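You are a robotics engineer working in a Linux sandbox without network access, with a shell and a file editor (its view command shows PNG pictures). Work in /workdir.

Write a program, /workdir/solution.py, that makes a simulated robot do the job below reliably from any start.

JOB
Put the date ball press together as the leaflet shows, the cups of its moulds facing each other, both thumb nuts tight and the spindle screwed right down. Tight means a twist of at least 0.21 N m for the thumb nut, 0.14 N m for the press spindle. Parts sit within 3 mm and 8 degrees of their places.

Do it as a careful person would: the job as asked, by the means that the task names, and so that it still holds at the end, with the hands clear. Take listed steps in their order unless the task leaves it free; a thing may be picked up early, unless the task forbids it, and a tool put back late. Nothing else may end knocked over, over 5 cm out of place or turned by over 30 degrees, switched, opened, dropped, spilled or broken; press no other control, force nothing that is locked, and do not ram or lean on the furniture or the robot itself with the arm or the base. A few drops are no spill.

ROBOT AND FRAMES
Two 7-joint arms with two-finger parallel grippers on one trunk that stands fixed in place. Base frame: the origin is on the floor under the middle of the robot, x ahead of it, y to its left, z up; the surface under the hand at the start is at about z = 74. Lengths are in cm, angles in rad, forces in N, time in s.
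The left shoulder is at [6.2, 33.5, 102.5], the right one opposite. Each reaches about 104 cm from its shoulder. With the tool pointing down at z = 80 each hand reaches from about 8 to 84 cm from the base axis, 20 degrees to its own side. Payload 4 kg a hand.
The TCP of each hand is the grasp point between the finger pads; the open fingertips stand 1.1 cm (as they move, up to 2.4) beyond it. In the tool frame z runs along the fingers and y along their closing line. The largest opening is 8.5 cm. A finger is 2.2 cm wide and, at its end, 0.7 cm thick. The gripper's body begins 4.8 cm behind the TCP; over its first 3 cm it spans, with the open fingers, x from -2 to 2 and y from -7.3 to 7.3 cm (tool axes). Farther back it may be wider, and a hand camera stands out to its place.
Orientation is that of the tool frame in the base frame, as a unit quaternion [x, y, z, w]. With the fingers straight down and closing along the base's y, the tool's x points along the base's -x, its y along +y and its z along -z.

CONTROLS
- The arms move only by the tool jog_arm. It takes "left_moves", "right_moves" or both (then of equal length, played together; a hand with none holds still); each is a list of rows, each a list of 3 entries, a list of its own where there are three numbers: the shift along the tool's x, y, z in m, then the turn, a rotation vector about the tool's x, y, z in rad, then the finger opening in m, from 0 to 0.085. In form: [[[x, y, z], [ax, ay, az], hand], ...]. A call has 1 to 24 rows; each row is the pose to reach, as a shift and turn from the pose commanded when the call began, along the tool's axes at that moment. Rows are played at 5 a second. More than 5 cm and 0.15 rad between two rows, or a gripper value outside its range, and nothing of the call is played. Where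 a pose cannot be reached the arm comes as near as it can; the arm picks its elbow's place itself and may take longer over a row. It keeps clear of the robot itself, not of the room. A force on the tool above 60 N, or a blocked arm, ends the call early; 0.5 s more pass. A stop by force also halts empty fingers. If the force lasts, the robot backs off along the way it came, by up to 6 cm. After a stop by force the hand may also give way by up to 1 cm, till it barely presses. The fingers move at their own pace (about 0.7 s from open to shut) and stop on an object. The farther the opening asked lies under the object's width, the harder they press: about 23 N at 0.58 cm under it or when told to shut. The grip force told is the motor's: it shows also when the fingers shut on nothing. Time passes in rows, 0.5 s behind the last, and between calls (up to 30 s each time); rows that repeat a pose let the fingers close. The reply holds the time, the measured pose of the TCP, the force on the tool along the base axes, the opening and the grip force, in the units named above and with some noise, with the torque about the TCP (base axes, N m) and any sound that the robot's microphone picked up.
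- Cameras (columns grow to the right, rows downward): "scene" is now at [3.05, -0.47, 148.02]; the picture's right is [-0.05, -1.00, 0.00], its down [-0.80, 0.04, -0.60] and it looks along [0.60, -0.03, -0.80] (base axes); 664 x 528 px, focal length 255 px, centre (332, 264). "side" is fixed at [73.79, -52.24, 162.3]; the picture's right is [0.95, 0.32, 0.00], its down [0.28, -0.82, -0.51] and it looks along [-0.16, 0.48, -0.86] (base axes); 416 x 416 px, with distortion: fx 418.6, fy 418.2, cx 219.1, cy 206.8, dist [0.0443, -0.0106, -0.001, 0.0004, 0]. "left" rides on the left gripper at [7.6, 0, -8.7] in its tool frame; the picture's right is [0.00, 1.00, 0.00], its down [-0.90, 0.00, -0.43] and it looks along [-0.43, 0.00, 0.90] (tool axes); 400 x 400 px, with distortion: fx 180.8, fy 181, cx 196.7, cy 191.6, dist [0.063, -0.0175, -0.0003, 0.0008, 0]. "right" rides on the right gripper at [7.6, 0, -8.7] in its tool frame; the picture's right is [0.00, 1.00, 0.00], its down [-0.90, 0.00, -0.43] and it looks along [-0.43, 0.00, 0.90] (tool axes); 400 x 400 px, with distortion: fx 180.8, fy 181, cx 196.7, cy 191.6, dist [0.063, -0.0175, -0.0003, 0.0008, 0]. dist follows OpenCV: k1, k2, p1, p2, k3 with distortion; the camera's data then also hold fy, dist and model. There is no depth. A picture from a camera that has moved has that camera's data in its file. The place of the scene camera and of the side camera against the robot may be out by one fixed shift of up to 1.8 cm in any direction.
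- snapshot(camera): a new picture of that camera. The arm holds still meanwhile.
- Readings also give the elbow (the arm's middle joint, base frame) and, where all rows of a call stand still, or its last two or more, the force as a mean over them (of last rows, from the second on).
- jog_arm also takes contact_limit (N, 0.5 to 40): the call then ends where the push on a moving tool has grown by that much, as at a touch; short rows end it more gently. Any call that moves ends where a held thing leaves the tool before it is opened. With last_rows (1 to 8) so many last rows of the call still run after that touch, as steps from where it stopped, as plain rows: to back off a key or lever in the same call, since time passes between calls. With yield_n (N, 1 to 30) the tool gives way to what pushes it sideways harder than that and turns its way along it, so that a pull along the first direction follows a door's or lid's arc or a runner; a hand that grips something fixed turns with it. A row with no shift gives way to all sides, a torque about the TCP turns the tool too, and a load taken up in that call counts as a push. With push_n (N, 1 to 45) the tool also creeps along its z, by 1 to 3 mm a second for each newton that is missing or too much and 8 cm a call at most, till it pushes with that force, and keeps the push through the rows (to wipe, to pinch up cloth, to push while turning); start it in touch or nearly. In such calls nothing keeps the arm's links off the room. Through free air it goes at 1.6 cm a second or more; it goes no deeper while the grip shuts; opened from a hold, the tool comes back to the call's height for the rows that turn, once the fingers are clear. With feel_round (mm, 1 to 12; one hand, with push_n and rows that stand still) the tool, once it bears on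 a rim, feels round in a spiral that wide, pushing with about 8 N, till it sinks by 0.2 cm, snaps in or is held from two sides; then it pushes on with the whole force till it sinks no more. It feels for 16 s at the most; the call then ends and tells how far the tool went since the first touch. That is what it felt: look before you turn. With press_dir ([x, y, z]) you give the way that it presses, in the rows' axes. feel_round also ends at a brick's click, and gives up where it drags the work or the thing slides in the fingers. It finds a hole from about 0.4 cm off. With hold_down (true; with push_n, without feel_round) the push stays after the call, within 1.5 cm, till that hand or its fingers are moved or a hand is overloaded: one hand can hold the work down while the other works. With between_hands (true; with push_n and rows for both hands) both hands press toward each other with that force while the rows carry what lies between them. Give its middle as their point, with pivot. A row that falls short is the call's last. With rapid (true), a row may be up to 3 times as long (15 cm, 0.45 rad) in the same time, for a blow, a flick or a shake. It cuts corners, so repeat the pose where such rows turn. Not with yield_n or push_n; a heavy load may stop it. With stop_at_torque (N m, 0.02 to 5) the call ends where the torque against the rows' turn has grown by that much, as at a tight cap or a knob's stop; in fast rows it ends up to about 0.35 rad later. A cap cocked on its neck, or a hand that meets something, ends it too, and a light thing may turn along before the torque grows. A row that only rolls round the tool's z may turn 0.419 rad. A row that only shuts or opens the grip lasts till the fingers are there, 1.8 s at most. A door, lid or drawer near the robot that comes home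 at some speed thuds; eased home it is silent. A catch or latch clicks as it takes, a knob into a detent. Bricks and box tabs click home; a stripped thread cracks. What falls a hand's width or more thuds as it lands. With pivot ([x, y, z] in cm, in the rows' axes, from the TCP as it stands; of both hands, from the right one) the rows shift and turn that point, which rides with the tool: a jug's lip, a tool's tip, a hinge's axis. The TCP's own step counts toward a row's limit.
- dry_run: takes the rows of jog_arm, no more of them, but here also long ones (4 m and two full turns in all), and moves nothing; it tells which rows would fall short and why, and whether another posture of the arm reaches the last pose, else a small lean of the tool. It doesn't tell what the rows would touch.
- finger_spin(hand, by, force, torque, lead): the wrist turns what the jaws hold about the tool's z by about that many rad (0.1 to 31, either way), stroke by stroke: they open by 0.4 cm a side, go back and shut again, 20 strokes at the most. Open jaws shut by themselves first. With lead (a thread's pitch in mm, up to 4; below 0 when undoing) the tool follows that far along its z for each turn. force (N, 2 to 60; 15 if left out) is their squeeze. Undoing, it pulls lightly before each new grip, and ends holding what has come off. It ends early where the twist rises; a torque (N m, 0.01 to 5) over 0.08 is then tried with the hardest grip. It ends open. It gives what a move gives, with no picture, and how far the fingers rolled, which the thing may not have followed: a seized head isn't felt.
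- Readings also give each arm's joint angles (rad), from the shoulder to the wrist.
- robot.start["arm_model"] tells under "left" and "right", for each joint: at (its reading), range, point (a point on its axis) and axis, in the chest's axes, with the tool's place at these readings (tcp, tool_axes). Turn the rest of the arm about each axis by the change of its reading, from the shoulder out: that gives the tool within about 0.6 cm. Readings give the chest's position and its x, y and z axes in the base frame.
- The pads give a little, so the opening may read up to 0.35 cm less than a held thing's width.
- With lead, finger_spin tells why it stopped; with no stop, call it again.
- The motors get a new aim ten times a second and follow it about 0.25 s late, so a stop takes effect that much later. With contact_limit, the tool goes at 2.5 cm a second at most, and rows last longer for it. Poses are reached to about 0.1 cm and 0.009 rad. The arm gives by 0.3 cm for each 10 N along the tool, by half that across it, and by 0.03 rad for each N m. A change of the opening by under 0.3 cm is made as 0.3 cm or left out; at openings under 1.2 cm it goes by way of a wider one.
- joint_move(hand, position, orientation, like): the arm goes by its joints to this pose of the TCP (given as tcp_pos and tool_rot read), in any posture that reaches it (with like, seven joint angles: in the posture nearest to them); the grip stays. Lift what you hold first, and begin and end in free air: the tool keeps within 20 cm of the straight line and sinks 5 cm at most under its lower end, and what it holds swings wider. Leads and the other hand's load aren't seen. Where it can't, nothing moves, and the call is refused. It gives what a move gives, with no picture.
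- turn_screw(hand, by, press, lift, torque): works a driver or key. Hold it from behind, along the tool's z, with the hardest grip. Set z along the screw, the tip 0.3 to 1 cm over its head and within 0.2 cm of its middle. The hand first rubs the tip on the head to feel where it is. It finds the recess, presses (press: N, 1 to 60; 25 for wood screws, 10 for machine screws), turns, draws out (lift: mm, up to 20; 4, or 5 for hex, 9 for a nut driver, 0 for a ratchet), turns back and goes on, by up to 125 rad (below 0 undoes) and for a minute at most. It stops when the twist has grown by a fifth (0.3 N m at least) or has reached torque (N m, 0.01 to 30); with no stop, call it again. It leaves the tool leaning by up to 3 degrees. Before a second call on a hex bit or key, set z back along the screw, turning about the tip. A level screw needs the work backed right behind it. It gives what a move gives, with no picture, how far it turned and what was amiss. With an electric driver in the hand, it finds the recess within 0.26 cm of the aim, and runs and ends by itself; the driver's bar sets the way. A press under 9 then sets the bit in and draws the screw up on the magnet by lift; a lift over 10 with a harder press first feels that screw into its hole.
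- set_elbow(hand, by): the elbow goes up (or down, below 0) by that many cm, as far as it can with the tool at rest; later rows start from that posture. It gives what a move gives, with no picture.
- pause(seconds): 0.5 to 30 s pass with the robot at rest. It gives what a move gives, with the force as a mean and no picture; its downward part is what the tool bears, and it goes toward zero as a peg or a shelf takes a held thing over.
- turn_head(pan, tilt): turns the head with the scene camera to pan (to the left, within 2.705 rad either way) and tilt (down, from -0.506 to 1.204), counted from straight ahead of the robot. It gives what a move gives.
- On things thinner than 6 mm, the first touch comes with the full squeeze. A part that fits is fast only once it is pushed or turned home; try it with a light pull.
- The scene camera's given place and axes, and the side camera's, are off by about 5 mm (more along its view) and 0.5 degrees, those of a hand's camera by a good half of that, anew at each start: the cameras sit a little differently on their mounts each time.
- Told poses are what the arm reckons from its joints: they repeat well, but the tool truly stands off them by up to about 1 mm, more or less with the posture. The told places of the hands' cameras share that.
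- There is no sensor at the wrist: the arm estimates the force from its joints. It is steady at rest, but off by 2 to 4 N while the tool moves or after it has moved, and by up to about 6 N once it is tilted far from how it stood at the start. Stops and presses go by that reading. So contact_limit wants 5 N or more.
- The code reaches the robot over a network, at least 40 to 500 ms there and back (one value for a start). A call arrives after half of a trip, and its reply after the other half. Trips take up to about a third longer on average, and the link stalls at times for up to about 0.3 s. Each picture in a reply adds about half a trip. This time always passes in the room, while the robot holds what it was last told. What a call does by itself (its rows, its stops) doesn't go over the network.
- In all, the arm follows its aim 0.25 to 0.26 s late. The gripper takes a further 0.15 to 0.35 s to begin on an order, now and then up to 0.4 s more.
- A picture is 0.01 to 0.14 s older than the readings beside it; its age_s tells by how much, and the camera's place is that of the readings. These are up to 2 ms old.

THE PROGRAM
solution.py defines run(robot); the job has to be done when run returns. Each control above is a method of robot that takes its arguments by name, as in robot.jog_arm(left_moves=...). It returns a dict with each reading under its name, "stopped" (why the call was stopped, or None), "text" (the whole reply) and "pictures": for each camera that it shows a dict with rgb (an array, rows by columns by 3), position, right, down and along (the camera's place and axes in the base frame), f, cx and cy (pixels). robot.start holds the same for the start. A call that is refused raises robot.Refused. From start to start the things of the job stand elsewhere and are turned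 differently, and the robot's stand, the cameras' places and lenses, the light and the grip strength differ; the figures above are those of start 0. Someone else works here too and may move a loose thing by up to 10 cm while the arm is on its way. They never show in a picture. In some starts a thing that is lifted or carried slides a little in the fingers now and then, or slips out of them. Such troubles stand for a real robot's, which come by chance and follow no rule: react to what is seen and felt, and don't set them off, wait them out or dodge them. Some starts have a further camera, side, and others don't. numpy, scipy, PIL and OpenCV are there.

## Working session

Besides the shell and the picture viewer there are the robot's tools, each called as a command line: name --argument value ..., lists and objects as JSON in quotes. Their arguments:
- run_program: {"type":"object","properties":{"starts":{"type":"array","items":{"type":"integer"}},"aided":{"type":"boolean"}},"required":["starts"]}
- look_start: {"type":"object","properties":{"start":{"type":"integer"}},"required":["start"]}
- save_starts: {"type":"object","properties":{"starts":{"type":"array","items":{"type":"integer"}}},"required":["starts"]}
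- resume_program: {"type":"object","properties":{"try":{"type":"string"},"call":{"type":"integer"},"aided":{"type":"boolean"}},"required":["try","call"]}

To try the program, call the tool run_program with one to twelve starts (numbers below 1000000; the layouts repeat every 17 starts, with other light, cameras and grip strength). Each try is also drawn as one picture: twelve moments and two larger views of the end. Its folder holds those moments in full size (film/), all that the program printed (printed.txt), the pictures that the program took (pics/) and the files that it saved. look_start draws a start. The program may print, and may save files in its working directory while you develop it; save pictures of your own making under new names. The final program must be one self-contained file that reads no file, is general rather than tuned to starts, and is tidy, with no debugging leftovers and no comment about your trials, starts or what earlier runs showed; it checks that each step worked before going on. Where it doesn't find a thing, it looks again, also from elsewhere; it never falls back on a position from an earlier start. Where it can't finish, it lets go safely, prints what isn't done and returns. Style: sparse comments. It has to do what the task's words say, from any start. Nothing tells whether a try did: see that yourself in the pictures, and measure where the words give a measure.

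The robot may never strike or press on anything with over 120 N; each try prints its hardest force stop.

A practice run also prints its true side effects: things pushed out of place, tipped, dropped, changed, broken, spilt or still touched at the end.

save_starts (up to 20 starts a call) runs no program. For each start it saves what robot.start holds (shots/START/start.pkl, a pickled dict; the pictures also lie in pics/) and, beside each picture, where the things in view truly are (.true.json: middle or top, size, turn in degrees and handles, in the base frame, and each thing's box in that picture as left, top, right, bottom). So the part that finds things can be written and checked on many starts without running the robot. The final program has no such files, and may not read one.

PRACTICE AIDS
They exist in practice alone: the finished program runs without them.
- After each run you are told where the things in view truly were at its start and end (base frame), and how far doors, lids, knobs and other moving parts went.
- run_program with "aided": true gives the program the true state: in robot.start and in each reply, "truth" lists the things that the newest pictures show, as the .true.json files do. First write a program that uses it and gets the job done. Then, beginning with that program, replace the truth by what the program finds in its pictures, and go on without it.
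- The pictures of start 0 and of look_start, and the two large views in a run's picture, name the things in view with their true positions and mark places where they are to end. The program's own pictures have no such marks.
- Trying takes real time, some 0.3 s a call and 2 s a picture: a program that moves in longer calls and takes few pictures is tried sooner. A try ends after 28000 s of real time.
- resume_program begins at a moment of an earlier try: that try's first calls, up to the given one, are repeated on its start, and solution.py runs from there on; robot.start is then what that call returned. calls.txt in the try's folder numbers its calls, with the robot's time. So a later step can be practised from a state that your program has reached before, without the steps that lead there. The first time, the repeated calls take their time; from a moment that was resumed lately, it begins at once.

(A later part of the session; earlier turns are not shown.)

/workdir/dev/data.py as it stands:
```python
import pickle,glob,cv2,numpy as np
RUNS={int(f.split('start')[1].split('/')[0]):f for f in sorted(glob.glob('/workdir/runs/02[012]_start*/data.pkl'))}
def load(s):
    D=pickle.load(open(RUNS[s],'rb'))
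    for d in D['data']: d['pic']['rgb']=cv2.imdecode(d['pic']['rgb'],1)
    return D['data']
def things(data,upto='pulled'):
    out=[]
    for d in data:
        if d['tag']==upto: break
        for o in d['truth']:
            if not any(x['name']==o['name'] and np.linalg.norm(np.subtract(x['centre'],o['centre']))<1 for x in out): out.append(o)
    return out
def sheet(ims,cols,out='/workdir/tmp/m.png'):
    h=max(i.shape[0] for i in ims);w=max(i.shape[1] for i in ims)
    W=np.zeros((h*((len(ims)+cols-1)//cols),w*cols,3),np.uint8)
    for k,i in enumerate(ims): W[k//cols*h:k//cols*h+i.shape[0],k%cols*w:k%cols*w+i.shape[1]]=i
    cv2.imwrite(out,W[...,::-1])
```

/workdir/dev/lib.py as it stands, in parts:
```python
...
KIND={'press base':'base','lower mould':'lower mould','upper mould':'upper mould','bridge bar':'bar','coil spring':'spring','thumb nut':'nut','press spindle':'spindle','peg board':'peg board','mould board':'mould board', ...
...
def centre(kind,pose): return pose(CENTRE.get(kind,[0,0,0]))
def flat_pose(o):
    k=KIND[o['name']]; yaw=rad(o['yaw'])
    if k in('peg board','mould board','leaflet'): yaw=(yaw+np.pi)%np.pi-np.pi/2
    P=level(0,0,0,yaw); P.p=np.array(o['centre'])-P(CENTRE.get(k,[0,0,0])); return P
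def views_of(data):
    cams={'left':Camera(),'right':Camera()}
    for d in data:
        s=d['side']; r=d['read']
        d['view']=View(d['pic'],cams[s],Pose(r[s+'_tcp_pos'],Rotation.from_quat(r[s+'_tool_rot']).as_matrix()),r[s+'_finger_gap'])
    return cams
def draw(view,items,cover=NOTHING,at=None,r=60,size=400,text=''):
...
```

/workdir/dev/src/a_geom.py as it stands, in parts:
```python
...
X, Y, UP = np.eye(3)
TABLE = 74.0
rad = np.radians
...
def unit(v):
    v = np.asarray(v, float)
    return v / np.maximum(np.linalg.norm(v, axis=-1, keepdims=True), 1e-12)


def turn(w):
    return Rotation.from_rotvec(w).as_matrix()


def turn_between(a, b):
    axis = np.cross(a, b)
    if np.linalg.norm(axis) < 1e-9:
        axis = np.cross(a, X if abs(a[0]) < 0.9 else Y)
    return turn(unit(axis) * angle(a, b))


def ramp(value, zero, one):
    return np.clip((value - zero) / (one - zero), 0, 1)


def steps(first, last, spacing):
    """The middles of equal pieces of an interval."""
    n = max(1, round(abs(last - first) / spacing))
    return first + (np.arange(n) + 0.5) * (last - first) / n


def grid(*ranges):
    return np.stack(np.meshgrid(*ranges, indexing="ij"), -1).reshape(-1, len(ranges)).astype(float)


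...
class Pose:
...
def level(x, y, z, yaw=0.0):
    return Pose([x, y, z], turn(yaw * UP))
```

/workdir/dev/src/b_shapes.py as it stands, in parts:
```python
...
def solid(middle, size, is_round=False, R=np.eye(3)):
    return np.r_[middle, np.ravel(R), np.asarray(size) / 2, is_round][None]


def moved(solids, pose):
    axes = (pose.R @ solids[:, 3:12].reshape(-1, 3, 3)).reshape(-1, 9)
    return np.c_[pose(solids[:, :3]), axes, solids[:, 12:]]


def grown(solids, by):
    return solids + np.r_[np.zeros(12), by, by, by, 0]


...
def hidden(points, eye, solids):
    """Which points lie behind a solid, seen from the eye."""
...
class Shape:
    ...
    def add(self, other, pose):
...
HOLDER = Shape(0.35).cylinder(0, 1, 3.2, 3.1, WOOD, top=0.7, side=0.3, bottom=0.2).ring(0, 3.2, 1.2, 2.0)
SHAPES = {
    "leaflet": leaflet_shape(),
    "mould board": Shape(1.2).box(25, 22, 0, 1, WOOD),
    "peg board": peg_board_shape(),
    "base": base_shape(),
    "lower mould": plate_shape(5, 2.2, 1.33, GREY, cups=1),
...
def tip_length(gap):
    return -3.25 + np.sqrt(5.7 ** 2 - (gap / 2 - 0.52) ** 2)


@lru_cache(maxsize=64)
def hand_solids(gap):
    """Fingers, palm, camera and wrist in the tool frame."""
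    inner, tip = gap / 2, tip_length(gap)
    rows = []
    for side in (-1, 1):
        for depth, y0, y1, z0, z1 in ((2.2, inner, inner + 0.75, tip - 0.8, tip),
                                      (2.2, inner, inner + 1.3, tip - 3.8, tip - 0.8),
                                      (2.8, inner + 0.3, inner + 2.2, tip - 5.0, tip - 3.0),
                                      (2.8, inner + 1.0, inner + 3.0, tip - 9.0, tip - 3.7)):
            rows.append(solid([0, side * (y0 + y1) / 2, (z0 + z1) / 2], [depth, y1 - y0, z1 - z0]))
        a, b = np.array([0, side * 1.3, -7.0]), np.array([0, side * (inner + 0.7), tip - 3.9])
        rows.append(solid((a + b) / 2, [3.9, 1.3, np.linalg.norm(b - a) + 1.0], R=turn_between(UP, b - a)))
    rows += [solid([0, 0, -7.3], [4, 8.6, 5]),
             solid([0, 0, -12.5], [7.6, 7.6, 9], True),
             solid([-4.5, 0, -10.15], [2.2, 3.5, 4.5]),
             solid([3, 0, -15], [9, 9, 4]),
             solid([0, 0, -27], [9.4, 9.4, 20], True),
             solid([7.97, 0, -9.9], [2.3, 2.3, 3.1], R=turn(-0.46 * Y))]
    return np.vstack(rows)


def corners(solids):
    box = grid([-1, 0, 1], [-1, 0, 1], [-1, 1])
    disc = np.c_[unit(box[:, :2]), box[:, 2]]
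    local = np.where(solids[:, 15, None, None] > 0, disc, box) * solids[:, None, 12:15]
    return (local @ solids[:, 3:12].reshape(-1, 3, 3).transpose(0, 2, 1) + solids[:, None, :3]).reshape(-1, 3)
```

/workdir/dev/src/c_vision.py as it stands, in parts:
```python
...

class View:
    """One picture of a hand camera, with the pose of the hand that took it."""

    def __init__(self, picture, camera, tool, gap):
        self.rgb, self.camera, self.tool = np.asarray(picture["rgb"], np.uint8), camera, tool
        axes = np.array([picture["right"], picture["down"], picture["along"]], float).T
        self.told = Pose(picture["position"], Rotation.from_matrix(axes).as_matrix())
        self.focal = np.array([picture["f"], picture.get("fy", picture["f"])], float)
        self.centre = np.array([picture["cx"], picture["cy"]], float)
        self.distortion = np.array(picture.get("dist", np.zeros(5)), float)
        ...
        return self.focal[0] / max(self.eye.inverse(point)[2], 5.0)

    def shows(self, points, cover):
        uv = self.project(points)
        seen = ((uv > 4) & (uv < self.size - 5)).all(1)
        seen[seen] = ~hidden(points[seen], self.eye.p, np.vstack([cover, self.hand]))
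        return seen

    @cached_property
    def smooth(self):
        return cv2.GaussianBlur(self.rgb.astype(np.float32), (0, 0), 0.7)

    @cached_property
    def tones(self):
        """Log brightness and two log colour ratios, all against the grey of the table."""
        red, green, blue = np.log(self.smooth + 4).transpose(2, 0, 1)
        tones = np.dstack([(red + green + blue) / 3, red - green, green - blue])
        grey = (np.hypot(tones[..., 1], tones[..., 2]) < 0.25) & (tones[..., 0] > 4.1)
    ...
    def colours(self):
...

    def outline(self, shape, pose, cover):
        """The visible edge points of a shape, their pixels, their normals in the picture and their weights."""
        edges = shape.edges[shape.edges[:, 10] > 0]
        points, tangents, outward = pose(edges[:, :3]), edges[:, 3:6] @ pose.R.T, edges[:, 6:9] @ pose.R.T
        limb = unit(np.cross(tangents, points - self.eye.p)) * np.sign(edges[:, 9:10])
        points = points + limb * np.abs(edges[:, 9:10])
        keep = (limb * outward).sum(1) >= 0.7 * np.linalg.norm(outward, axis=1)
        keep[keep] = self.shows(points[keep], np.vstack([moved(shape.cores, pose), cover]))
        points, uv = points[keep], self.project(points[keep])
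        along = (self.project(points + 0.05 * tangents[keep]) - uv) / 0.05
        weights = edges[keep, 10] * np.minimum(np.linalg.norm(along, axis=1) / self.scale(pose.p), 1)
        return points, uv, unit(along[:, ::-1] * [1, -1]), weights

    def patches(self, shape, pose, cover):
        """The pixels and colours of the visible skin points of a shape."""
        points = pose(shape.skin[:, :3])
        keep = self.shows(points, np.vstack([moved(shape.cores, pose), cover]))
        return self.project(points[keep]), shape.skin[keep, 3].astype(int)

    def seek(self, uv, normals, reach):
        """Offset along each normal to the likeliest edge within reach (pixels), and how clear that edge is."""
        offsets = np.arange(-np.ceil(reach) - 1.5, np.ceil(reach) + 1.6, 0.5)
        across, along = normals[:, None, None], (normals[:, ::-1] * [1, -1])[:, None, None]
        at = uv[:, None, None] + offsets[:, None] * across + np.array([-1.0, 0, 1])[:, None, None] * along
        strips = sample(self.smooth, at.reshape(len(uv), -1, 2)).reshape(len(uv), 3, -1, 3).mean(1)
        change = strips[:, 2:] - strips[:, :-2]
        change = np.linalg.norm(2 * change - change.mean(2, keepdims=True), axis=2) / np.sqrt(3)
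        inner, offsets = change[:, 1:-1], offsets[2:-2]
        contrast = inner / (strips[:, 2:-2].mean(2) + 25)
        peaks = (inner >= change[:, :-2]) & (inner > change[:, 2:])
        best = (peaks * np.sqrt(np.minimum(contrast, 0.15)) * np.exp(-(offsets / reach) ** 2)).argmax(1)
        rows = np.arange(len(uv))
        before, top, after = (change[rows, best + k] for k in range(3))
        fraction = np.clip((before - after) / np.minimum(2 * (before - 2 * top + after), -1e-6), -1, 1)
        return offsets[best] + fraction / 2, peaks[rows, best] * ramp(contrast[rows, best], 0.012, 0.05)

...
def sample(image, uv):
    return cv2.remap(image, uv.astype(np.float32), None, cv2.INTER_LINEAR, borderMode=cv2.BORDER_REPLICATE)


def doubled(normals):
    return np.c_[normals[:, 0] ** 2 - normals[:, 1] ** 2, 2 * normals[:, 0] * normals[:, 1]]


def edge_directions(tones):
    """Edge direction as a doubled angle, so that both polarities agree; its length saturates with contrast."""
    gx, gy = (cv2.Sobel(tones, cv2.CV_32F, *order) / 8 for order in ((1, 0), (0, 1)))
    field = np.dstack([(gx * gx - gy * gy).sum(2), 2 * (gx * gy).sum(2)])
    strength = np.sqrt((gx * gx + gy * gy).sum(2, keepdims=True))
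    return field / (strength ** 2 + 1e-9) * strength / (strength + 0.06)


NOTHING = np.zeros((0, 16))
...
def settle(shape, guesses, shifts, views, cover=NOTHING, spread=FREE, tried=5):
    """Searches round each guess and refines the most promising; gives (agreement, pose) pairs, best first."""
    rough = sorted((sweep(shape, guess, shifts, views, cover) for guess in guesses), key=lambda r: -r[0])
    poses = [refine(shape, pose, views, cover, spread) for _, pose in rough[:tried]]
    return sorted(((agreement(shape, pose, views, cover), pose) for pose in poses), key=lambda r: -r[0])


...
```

View /workdir/tmp/m.png

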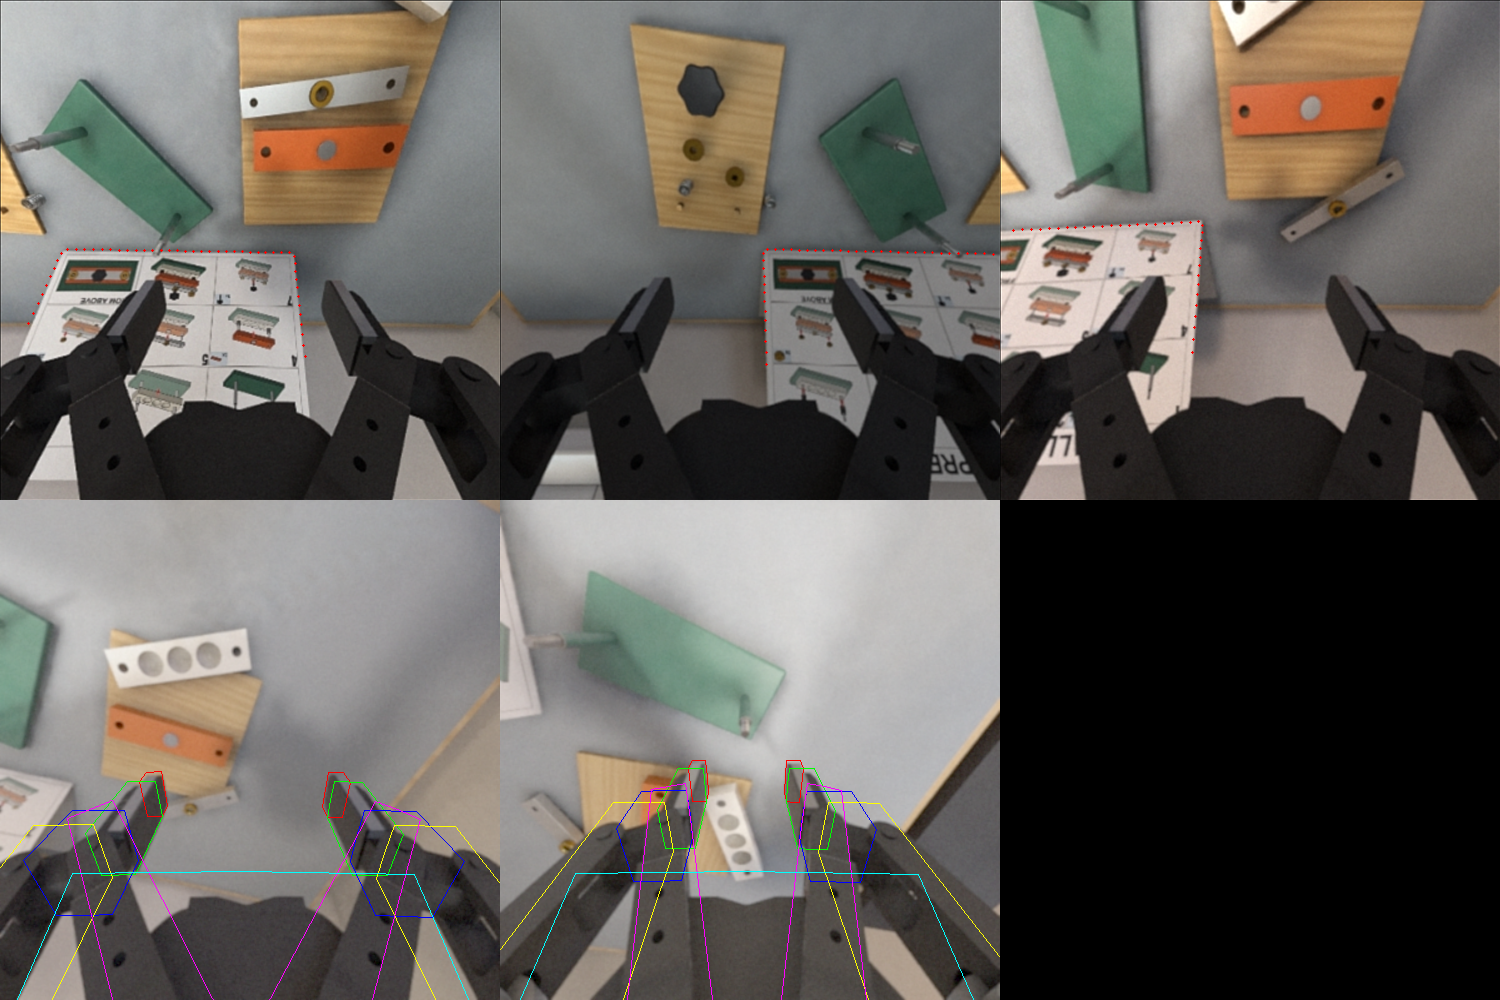

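```bash
cd /workdir/dev; python - <<'EOF'
p='src/b_shapes.py'; s=open(p).read()
a=s.index('@lru_cache(maxsize=64)\ndef hand_solids'); b=s.index('def corners')
s=s[:a]+'''@lru_cache(maxsize=64)
def hand_solids(gap):
    """In the tool frame: twelve solids of the fingers and palm, then the body, camera and wrist."""
    inner, tip = gap / 2, tip_length(gap)
    rows = []
    for side in (-1, 1):
        for depth, y0, y1, z0, z1 in ((2.2, inner, inner + 0.75, tip - 0.8, tip),
                                      (2.2, inner, inner + 1.3, tip - 3.8, tip - 0.8),
                                      (2.6, inner + 0.3, inner + 2.0, tip - 5.0, tip - 3.6),
                                      (2.6, inner + 1.0, inner + 3.0, tip - 9.0, tip - 4.3)):
            rows.append(solid([0, side * (y0 + y1) / 2, (z0 + z1) / 2], [depth, y1 - y0, z1 - z0]))
        a, b = np.array([0, side * 1.3, -7.5]), np.array([0, side * (inner + 0.7), tip - 4.4])
        rows.append(solid((a + b) / 2, [3.9, 1.3, np.linalg.norm(b - a)], R=turn_between(UP, b - a)))
    rows += [solid([0, 0, -6.3], [1.8, 4.4, 3]),
             solid([0, 0, -7.7], [4, 8.6, 4.6]),
             solid([0, 0, -12.5], [7.6, 7.6, 9], True),
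             solid([-4.5, 0, -10.15], [2.2, 3.5, 4.5]),
             solid([3, 0, -15], [9, 9, 4]),
             solid([0, 0, -27], [9.4, 9.4, 20], True),
             solid([7.97, 0, -9.9], [2.3, 2.3, 3.1], R=turn(-0.46 * Y))]
    return np.vstack(rows)


'''+s[b:]
open(p,'w').write(s)

p='src/c_vision.py'; s=open(p).read()
a=s.index('    def outline(self'); b=s.index('    def seek(self')
methods=s[a:b]; s=s[:a]+s[b:]
s=s.replace('''class View:
    """One picture''','''class Sight:
    """What an eye sees of a shape."""

'''+methods.rstrip()+'''


class View(Sight):
    """One picture''')
s=s.replace('''    @cached_property
    def smooth(self):''','''    def mask(self, solids):
        """1 where neither the solids nor the hand are in the picture."""
        mask = np.ones(self.rgb.shape[:2], np.float32)
        for row in np.vstack([solids, self.hand]):
            cv2.fillConvexPoly(mask, cv2.convexHull(self.project(corners(row[None])).astype(np.int32)), 0)
        return mask

    @cached_property
    def smooth(self):''')
s+='''

class Plan(Sight):
    """Edges and colours of several views, laid onto a level plane."""
    CELL = 0.25
    eye = Pose([0, 0, 1000])

    def __init__(self, views, region, height, cover):
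        self.corner = np.array(region[0], float)
        nx, ny = np.ceil((np.array(region[1]) - self.corner) / (4 * self.CELL)).astype(int)
        points = np.c_[self.corner + (4 * grid(range(ny), range(nx))[:, ::-1] + 1.5) * self.CELL, np.full(nx * ny, height)]
        self.edges, self.colours, total = 0, 0, 1e-9
        for view in views:
            ray = view.eye.p - points
            weight = (unit(ray)[:, 2] ** 2 * 25 / np.linalg.norm(ray, axis=1)) ** 3
            coarse = np.c_[view.project(points), weight].reshape(ny, nx, 3).astype(np.float32)
            fine = cv2.resize(coarse, None, fx=4, fy=4)
            uv = fine[..., :2]
            weight = (fine[..., 2] * ((uv > 3) & (uv < view.size - 4)).all(2) * sample(view.mask(cover), uv))[..., None]
            self.edges = self.edges + weight * edge_directions(sample(view.tones, uv))
            self.colours = self.colours + weight * np.dstack([sample(c, uv) for c in view.colours])
            total = total + weight
        self.edges = cv2.GaussianBlur(self.edges / total, (0, 0), 1.0)
        self.colours /= 255 * total

    def project(self, points):
        return points[..., :2] / self.CELL

    def scale(self, point):
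        return 1 / self.CELL

    def shows(self, points, cover):
        return ~hidden(points, self.eye.p, cover)

    @staticmethod
    def gather(image, uv, weights):
        half = int(np.abs(uv).max()) + 1
        kernel = np.zeros((2 * half + 1,) * 2, np.float32)
        np.add.at(kernel, tuple(np.rint(uv[:, ::-1] + half).astype(int).T), weights)
        return cv2.filter2D(image, -1, kernel, borderType=cv2.BORDER_CONSTANT)

    def match(self, shape, R):
        """For each cell, how much it looks like the shape in this attitude."""
        _, uv, normals, weights = self.outline(shape, Pose(R=R), NOTHING)
        kernels = doubled(normals).T * weights / weights.sum()
        score = np.maximum(sum(self.gather(self.edges[..., k], uv, kernels[k]) for k in range(2)), 0)
        uv, kinds = self.patches(shape, Pose(R=R), NOTHING)
        for kind in set(kinds):
            chosen = uv[kinds == kind]
            share = self.gather(self.colours[..., kind], chosen, 1 / len(chosen))
            score *= (0.03 + np.maximum(share, 0)) ** (1 / len(set(kinds)))
        return score

    def peaks(self, shape, attitudes, count):
        """The likeliest places (x, y) of a shape, each with its attitude."""
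        best, which = np.zeros(self.edges.shape[:2], np.float32), np.zeros(self.edges.shape[:2], int)
        for k, R in enumerate(attitudes):
            score = self.match(shape, R)
            which[score > best] = k
            best = np.maximum(best, score)
        cells = np.argwhere((best == ndimage.maximum_filter(best, 13)) & (best > 0.01))
        cells = sorted(map(tuple, cells), key=lambda cell: -best[cell])[:count]
        return [(self.corner + np.array(cell[::-1]) * self.CELL, attitudes[which[cell]], best[cell]) for cell in cells]
'''
open(p,'w').write(s)
EOF
cat > t2.py <<'EOF'
from lib import *
REG=((26,-60),(92,60))
def yaws(R,span,step): return [turn(rad(a)*UP)@R for a in np.arange(0,span,step)]
I=np.eye(3); LIE=turn(rad(90)*Y)
ATT={'base':(yaws(I,180,6),1.8),'mould board':([turn(rad(a)*UP) for a in range(-30,31,4)],1),'peg board':([turn(rad(a)*UP) for a in range(-30,31,4)],1),
 'upper mould':(yaws(I,180,6),3),'lower mould':(yaws(I,180,6),2.7),'bar':(yaws(I,180,5),1.8),'spindle':(yaws(I,60,20),7),'spindle2':(yaws(LIE,360,15),3),'nut':([I]+yaws(LIE,360,45),2),'spring':([I]+yaws(LIE,180,30),2)}
for s in RUNS:
    D=load(s); views_of(D); T=things(D); V=[d['view'] for d in D if d['tag']=='survey']
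    cover=moved(grown(SHAPES['leaflet'].solids,.5),flat_pose([o for o in T if o['name']=='leaflet'][0])); out=''; t=time.time()
    for kind,(att,h) in ATT.items():
        k=kind.rstrip('2'); tr=[o for o in T if KIND[o['name']]==k]
        if k=='spindle' and (tr[0]['tilt']>45)!=(kind=='spindle2'): continue
        pk=Plan(V,REG,TABLE+h,cover).peaks(SHAPES[k],att,len(tr)+2)
        def d(p,R): return min(np.linalg.norm(centre(k,Pose([*p,0],R))[:2]-o['centre'][:2]) for o in tr)
        out+=' %s:'%(k[:2]+k[-1])+','.join(('%.2f'%sc)[1:]+('*' if d(p,R)<1.5 else '+' if d(p,R)<3 else '') for p,R,sc in pk)
        if 'board' not in k and k not in('nut','spring','spindle'): cover=np.vstack([cover,moved(grown(SHAPES[k].solids,.3),flat_pose(tr[0]))])
        elif k=='peg board': cover=np.vstack([cover,moved(grown(SHAPES[k].solids[2:],.3),flat_pose(tr[0]))])
        elif k=='nut':cover=np.vstack([cover]+[solid(o['centre'],[3.2,3.2,2],True) for o in tr])
        elif k=='spindle':cover=np.vstack([cover,moved(grown(SHAPES[k].solids,.3),Pose([*pk[0][0],TABLE+h],pk[0][1])),moved(grown(HOLDER.solids,.3),flat_pose([o for o in T if o['name']=='peg board'][0])@level(-7.5,0,0))])
    print(s,out,round(time.time()-t,1))
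EOF
python t2.py
```

```text
21  bae:.43*,.06,.05 mod:.29*,.21,.19 ped:.24*,.14,.12 upd:.37*,.09,.09 lod:.49*,.34,.25 bar:.21,.16*,.09 spe:.37*,.08,.06 nut:.47*,.36*,.01,.01 spg:.22*,.18,.17,.17* 4.8
30  bae:.30*,.06,.04 mod:.26*,.17,.15 ped:.26*,.12,.12 upd:.37*,.12,.10 lod:.48*,.32,.31 bar:.29*,.08,.08 spe:.21*,.14,.11 nut:.38*,.37*,.01,.01 spg:.23,.22,.21,.21* 5.2
34  bae:.47*,.05,.05 mod:.28*,.21,.21 ped:.26*,.14,.13 upd:.43*,.10,.09 lod:.55*,.37,.28 bar:.25*,.12,.11 spe:.54*,.06,.05 nut:.45*,.40*,.01,.01 spg:.37*,.19,.18,.17 4.6
35  bae:.41*,.05,.05 mod:.27*,.20,.19 ped:.34*,.15,.12 upd:.39*,.14,.11 lod:.56*,.36,.27 bar:.24*,.08,.08 spe:.25*,.14,.12 nut:.45*,.44*,.01,.01 spg:.19,.18*,.17,.15+ 5.4
36  bae:.46*,.05,.05 mod:.33*,.22,.21 ped:.27*,.15,.11 upd:.46*,.09,.09 lod:.59*,.35,.33 bar:.38*,.10,.08 spe:.57*,.05,.04 nut:.50*,.47*,.01,.01 spg:.29*,.27,.23,.21 4.8
37  bae:.38*,.06,.05 mod:.29*,.20,.20 ped:.32*,.12,.11 upd:.41*,.10,.07 lod:.60*,.34,.28 bar:.24*,.12,.08 spe:.18*,.11,.11+ nut:.51*,.20*,.01,.01 spg:.24*,.19,.19,.17* 5.2
39  bae:.38*,.07,.04 mod:.22*,.19,.17 ped:.21*,.10,.09 upd:.40*,.10,.09 lod:.56*,.33,.29 bar:.33*,.09,.08 spe:.36*,.13,.05 nut:.44*,.43*,.02,.01 spg:.29*,.18*,.17,.13 4.4
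40  bae:.46*,.05,.05 mod:.24*,.20,.19 ped:.32*,.15,.15 upd:.45*,.09,.06 lod:.53*,.34,.30 bar:.27*,.10,.09 spe:.22*,.12,.10 nut:.46*,.43*,.01,.01 spg:.33*,.21*,.20,.16 5.0
41  bae:.38*,.11,.05 mod:.27*,.20,.19 ped:.33*,.13,.12 upd:.39*,.11,.10 lod:.53*,.34,.25 bar:.26*,.19,.08 spe:.20*,.12,.11 nut:.44*,.29*,.01,.01 spg:.22,.21*,.19*,.14 5.2
44  bae:.39*,.05,.04 mod:.32*,.17,.12 ped:.17*,.13,.10 upd:.38*,.09,.08 lod:.55*,.32,.26 bar:.21*,.16,.10 spe:.15*,.13,.13 nut:.47*,.26*,.04,.04 spg:.35*,.23*,.21,.19 5.1
45  bae:.47*,.05,.05 mod:.33*,.20,.20 ped:.33*,.16,.15 upd:.39*,.08,.06 lod:.53*,.37,.36 bar:.33*,.09,.08 spe:.16*,.12,.11 nut:.47*,.45*,.01,.01 spg:.20*,.14*,.14,.14 5.0
47  bae:.43*,.08,.05 mod:.28*,.18,.17 ped:.29*,.14,.13 upd:.40*,.12,.11 lod:.53*,.34,.33 bar:.29*,.10,.08 spe:.19*,.16,.16 nut:.49*,.47*,.01,.01 spg:.41,.32,.20*,.18 5.1
48  bae:.42*,.06,.05 mod:.28*,.20,.19 ped:.25*,.13,.09 upd:.47*,.10,.08 lod:.45*,.30,.30 bar:.27*,.12,.10 spe:.52*,.08,.06 nut:.46*,.21*,.01,.01 spg:.29*,.19*,.19,.13 4.5
50  bae:.48*,.07,.05 mod:.27*,.22,.22 ped:.28*,.09,.09 upd:.47*,.10,.06 lod:.56*,.34,.33 bar:.23*,.13,.08 spe:.42*,.06,.03 nut:.45*,.18*,.01,.01 spg:.29*,.22,.16,.16 4.4
```

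```bash
cd /workdir/dev; cat > t3.py <<'EOF'
from lib import *
REG=((26,-60),(92,60))
def yaws(R,span,step): return [turn(rad(a)*UP)@R for a in np.arange(0,span,step)]
I=np.eye(3); LIE=turn(rad(90)*Y); ims=[]
def crop(V,p,text):
    v=max(V,key=lambda v:v.shows(p[None],NOTHING)[0]*unit(v.eye.p-p)[2]**2/np.linalg.norm(v.eye.p-p))
    return draw(v,[],at=p,r=22,size=120,text=text)
for s in RUNS:
    D=load(s); views_of(D); T=things(D); V=[d['view'] for d in D if d['tag']=='survey']; cover=[]
    for o in T:
        k=KIND[o['name']]
        if k in('leaflet','base','bar','upper mould','lower mould'): cover.append(moved(grown(SHAPES[k].solids,.5),flat_pose(o)))
        if k=='peg board': cover.append(moved(grown(SHAPES[k].solids[1:],.4),flat_pose(o)))
        if k=='nut': cover.append(solid(o['centre'],[3.4,3.4,2],True))
        if k=='spindle': cover.append(solid(o['centre'],[5.4,5.4,7] if o['tilt']<40 else [8,8,5],True))
    tr=[o for o in T if o['name']=='coil spring']
    pk=Plan(V,REG,TABLE+2,np.vstack(cover)).peaks(SHAPES['spring'],[I]+yaws(LIE,180,30),20)
    ok=lambda p:min(np.linalg.norm(p-o['centre'][:2]) for o in tr)<1.5
    for o in tr:
        r=[(i,sc) for i,(p,R,sc) in enumerate(pk) if np.linalg.norm(p-o['centre'][:2])<1.5]
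        ims.append(crop(V,np.array(o['centre']),'%d T %s'%(s,'#%d %.2f'%r[0] if r else '-')))
    ims+=[crop(V,np.r_[p,76],'%.2f %d,%d'%(sc,*p)) for p,R,sc in pk if not ok(p)][:4]
sheet(ims,12)
EOF
python t3.py
```

```text
(no output)
```

View /workdir/tmp/m.png

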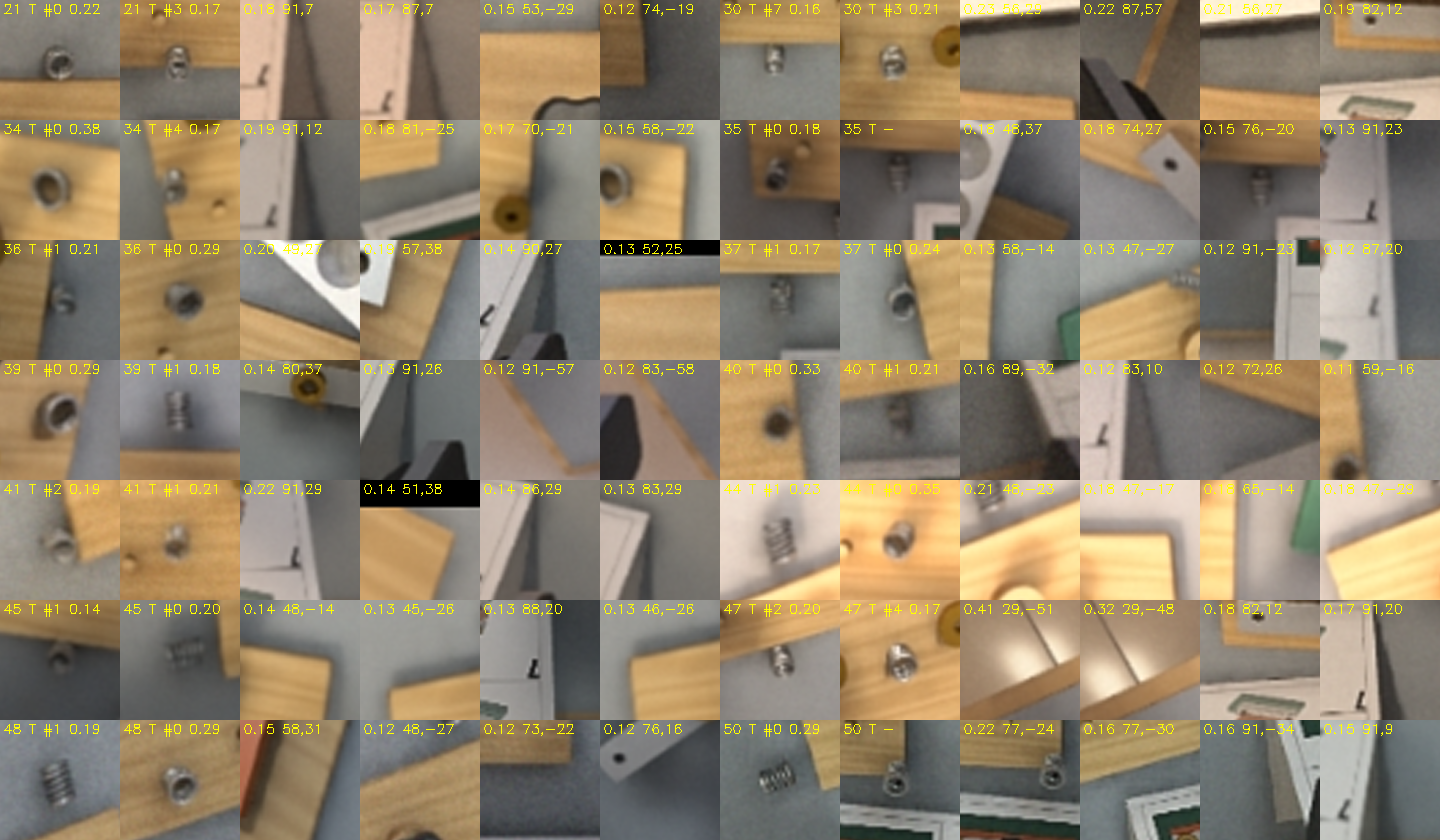

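```bash
cd /workdir/dev; cat > t3.py <<'EOF'
from lib import *
REG=((36,-56),(89,56))
def yaws(R,span,step): return [turn(rad(a)*UP)@R for a in np.arange(0,span,step)]
I=np.eye(3); LIE=turn(rad(90)*Y); ims=[]
def crop(V,p,text):
    v=max(V,key=lambda v:v.shows(p[None],NOTHING)[0]*unit(v.eye.p-p)[2]**2/np.linalg.norm(v.eye.p-p))
    return draw(v,[],at=p,r=22,size=120,text=text)
S=SHAPES['spring']
for s in RUNS:
    D=load(s); cams=views_of(D); T=things(D); V=[d['view'] for d in D if d['tag']=='survey']; cover=[]; t=time.time()
    for o in T:
        k=KIND[o['name']]
        if k in('leaflet','base','bar','upper mould','lower mould'): cover.append(moved(grown(SHAPES[k].solids,.5),flat_pose(o)))
        if k=='peg board': cover.append(moved(grown(SHAPES[k].solids[1:],.4),flat_pose(o)))
        if k=='nut': cover.append(solid(o['centre'],[3.4,3.4,2],True))
        if k=='spindle': cover.append(solid(o['centre'],[5.4,5.4,7] if o['tilt']<40 else [8,8,5],True))
    tr=[o for o in T if o['name']=='coil spring']; cover=np.vstack(cover)
    pk=Plan(V,REG,TABLE+1.7,cover).peaks(S,[I]+yaws(LIE,180,30),12)
    ok=lambda p:min(np.linalg.norm(p[:2]-o['centre'][:2]) for o in tr)<1.0
    res=[]
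    for p,R,sc in pk:
        P=np.r_[p,75.5]; W=sorted(V,key=lambda v:-(v.shows(P[None],cover)[0]/np.linalg.norm(v.eye.p-P)))[:3]
        a,pose=settle(S,[Pose([*p,z+S.depth(R)],R) for R in [I]+yaws(LIE,180,45) for z in(74,75)],grid(steps(-1.5,1.5,.3),steps(-1.5,1.5,.3),[0]),W,cover,spread=np.array([1,1,.3,.1,.1,.3]),tried=3)[0]
        res.append((a,sc,pose))
    res.sort(key=lambda r:-r[0])
    print(s,' '.join('%.2f/%.2f%s'%(a,sc,'*' if ok(P.p) else '') for a,sc,P in res[:7]),round(time.time()-t,1))
EOF
python t3.py
```

```text
21 0.57/0.24* 0.45/0.15* 0.28/0.11 0.27/0.12 0.23/0.20 0.20/0.11 0.15/0.12 2.4
30 0.83/0.10 0.66/0.19* 0.50/0.17* 0.43/0.10 0.40/0.12 0.36/0.19 0.24/0.13 2.3
34 0.61/0.36* 0.58/0.11 0.53/0.17* 0.36/0.13 0.28/0.16 0.26/0.11 0.23/0.17 2.3
35 0.51/0.19* 0.48/0.13 0.44/0.12 0.40/0.17* 0.36/0.11 0.27/0.11 0.25/0.11 2.2
36 0.70/0.27* 0.66/0.15 0.45/0.22* 0.36/0.23 0.19/0.12 0.19/0.19 0.15/0.13 2.3
37 0.56/0.11 0.52/0.25* 0.48/0.19 0.34/0.11 0.31/0.11 0.28/0.11 0.28/0.12 2.3
39 0.70/0.12 0.68/0.14 0.48/0.28* 0.43/0.19* 0.27/0.11 0.26/0.10 0.23/0.09 2.2
40 0.53/0.32* 0.48/0.12 0.41/0.23 0.34/0.12 0.31/0.10 0.25/0.10 0.22/0.12 2.2
41 0.71/0.14 0.66/0.15 0.59/0.20* 0.41/0.19* 0.27/0.11 0.23/0.12 0.16/0.12 2.2
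44 0.65/0.32* 0.51/0.22 0.45/0.24* 0.40/0.19 0.38/0.17 0.36/0.17 0.18/0.17 2.2
45 0.49/0.11 0.42/0.19 0.39/0.15* 0.31/0.13 0.30/0.14 0.24/0.12 0.22/0.13 2.2
47 0.60/0.16* 0.51/0.21* 0.32/0.16 0.31/0.18 0.29/0.11 0.23/0.10 0.18/0.10 2.6
48 1.00/0.13 0.68/0.27* 0.47/0.11 0.43/0.20* 0.27/0.11 0.27/0.12 0.21/0.11 2.4
50 0.49/0.29* 0.42/0.12 0.35/0.13 0.33/0.20 0.29/0.16 0.23/0.13 0.22/0.12 2.5
```

```bash
cd /workdir/dev; cat > t3.py <<'EOF'
from lib import *
REG=((36,-56),(89,56))
def feats(view):
    t=view.tones; k=view.focal[0]/(view.eye.p[2]-TABLE)
    grey=ramp(np.hypot(t[...,1],t[...,2]),.42,.25)
    out=[]
    for sat,sig in((.06,.7),(.02,.7)):
        gx,gy=(cv2.Sobel(t,cv2.CV_32F,*o)/8 for o in((1,0),(0,1)))
        f=np.dstack([(gx*gx-gy*gy).sum(2),2*(gx*gy).sum(2)]); st=np.sqrt((gx*gx+gy*gy).sum(2,keepdims=True))
        m=np.maximum(st-1.5*np.median(st),0); f=f/(st**2+1e-9)*m/(m+sat)
        for w in(1,grey[...,None]):
            g=(f*w).astype(np.float32)
            iso=cv2.GaussianBlur(np.linalg.norm(g,axis=2),(0,0),sig*k)-np.linalg.norm(cv2.GaussianBlur(g,(0,0),sig*k),axis=2)
            out.append(iso*cv2.GaussianBlur(grey,(0,0),.4*k))
    out.append(out[3]*cv2.GaussianBlur(view.colours[SPECK]/255.,(0,0),.4*k))
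    return (np.clip(np.array(out),0,1)*255).astype(np.uint8)
M=[];ims=[]
for s in RUNS:
    D=load(s); cams=views_of(D); T=things(D); V=[d['view'] for d in D if d['tag']=='survey']; cover=[]; t=time.time()
    for o in T:
        k=KIND[o['name']]
        if k in('leaflet','base','bar','upper mould','lower mould'): cover.append(moved(grown(SHAPES[k].solids,.6),flat_pose(o)))
        if k=='leaflet': cover.append(moved(solid([10,0,0],[20,43,1]),flat_pose(o)))
        if k=='peg board': cover.append(moved(grown(SHAPES[k].solids[1:],.4),flat_pose(o)))
        if k=='nut': cover.append(solid(o['centre'],[3.4,3.4,2],True))
        if k=='spindle': cover.append(solid(o['centre'],[5.4,5.4,7] if o['tilt']<40 else [9,9,5],True))
    tr=[o for o in T if o['name']=='coil spring']; cover=np.vstack(cover)
    for v in V: v.colours=feats(v)
    P=Plan(V,REG,TABLE+1.7,cover); out=''; row=[]
    for j in range(P.colours.shape[2]):
        b=cv2.GaussianBlur(P.colours[...,j],(0,0),2); cells=sorted(map(tuple,np.argwhere((b==ndimage.maximum_filter(b,13))&(b>.003))),key=lambda c:-b[c])
        pk=[(P.corner+np.array(c[::-1])*P.CELL,b[c]) for c in cells]
        tv=[max([sc for p,sc in pk if np.linalg.norm(p-o['centre'][:2])<1.6],default=0) for o in tr]
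        fv=[(sc,p) for p,sc in pk if min(np.linalg.norm(p-o['centre'][:2]) for o in tr)>1.6]
        out+=' | %.2f %.2f f%.2f n%d'%(*tv,fv[0][0],sum(f[0]>min(tv) for f in fv)); row.append(min(tv)/fv[0][0])
    ims.append(np.repeat((np.clip(b*4,0,1)*255).astype(np.uint8)[...,None],3,2))
    print(s,out); M.append(row)
print(np.min(M,0),np.median(M,0)); sheet(ims,7)
EOF
python t3.py
```

```text
21  | 0.33 0.26 f0.15 n0 | 0.32 0.22 f0.12 n0 | 0.44 0.38 f0.20 n0 | 0.43 0.33 f0.17 n0 | 0.41 0.29 f0.12 n0
30  | 0.32 0.28 f0.10 n0 | 0.30 0.21 f0.10 n0 | 0.45 0.39 f0.14 n0 | 0.42 0.28 f0.14 n0 | 0.39 0.26 f0.10 n0
34  | 0.27 0.29 f0.15 n0 | 0.20 0.23 f0.13 n0 | 0.36 0.43 f0.25 n0 | 0.26 0.35 f0.22 n0 | 0.24 0.31 f0.13 n0
35  | 0.35 0.33 f0.16 n0 | 0.28 0.32 f0.14 n0 | 0.47 0.49 f0.23 n0 | 0.37 0.48 f0.21 n0 | 0.35 0.00 f0.42 n48
36  | 0.26 0.29 f0.10 n0 | 0.25 0.22 f0.08 n0 | 0.37 0.39 f0.14 n0 | 0.36 0.29 f0.10 n0 | 0.32 0.27 f0.09 n0
37  | 0.27 0.33 f0.19 n0 | 0.26 0.31 f0.17 n0 | 0.41 0.45 f0.29 n0 | 0.40 0.43 f0.26 n0 | 0.34 0.39 f0.23 n0
39  | 0.29 0.25 f0.18 n0 | 0.24 0.24 f0.15 n0 | 0.39 0.39 f0.28 n0 | 0.32 0.38 f0.24 n0 | 0.30 0.29 f0.20 n0
40  | 0.28 0.21 f0.10 n0 | 0.25 0.21 f0.10 n0 | 0.39 0.34 f0.17 n0 | 0.34 0.34 f0.17 n0 | 0.33 0.32 f0.13 n0
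41  | 0.30 0.22 f0.24 n1 | 0.28 0.16 f0.22 n1 | 0.44 0.32 f0.35 n1 | 0.41 0.23 f0.32 n1 | 0.36 0.22 f0.29 n1
44  | 0.25 0.29 f0.22 n0 | 0.25 0.21 f0.20 n0 | 0.40 0.39 f0.32 n0 | 0.40 0.28 f0.28 n1 | 0.30 0.26 f0.26 n1
45  | 0.24 0.23 f0.11 n0 | 0.24 0.22 f0.11 n0 | 0.35 0.37 f0.20 n0 | 0.35 0.36 f0.19 n0 | 0.30 0.00 f0.29 n43
47  | 0.32 0.29 f0.12 n0 | 0.28 0.21 f0.09 n0 | 0.45 0.39 f0.19 n0 | 0.40 0.27 f0.16 n0 | 0.36 0.25 f0.09 n0
48  | 0.19 0.30 f0.13 n0 | 0.19 0.26 f0.10 n0 | 0.30 0.41 f0.17 n0 | 0.30 0.36 f0.15 n0 | 0.22 0.35 f0.11 n0
50  | 0.23 0.29 f0.16 n0 | 0.23 0.28 f0.12 n0 | 0.36 0.42 f0.24 n0 | 0.36 0.40 f0.18 n0 | 0.34 0.35 f0.15 n0
[0.92 0.75 0.91 0.73 0.  ] [1.79 1.95 1.77 1.79 1.88]
```

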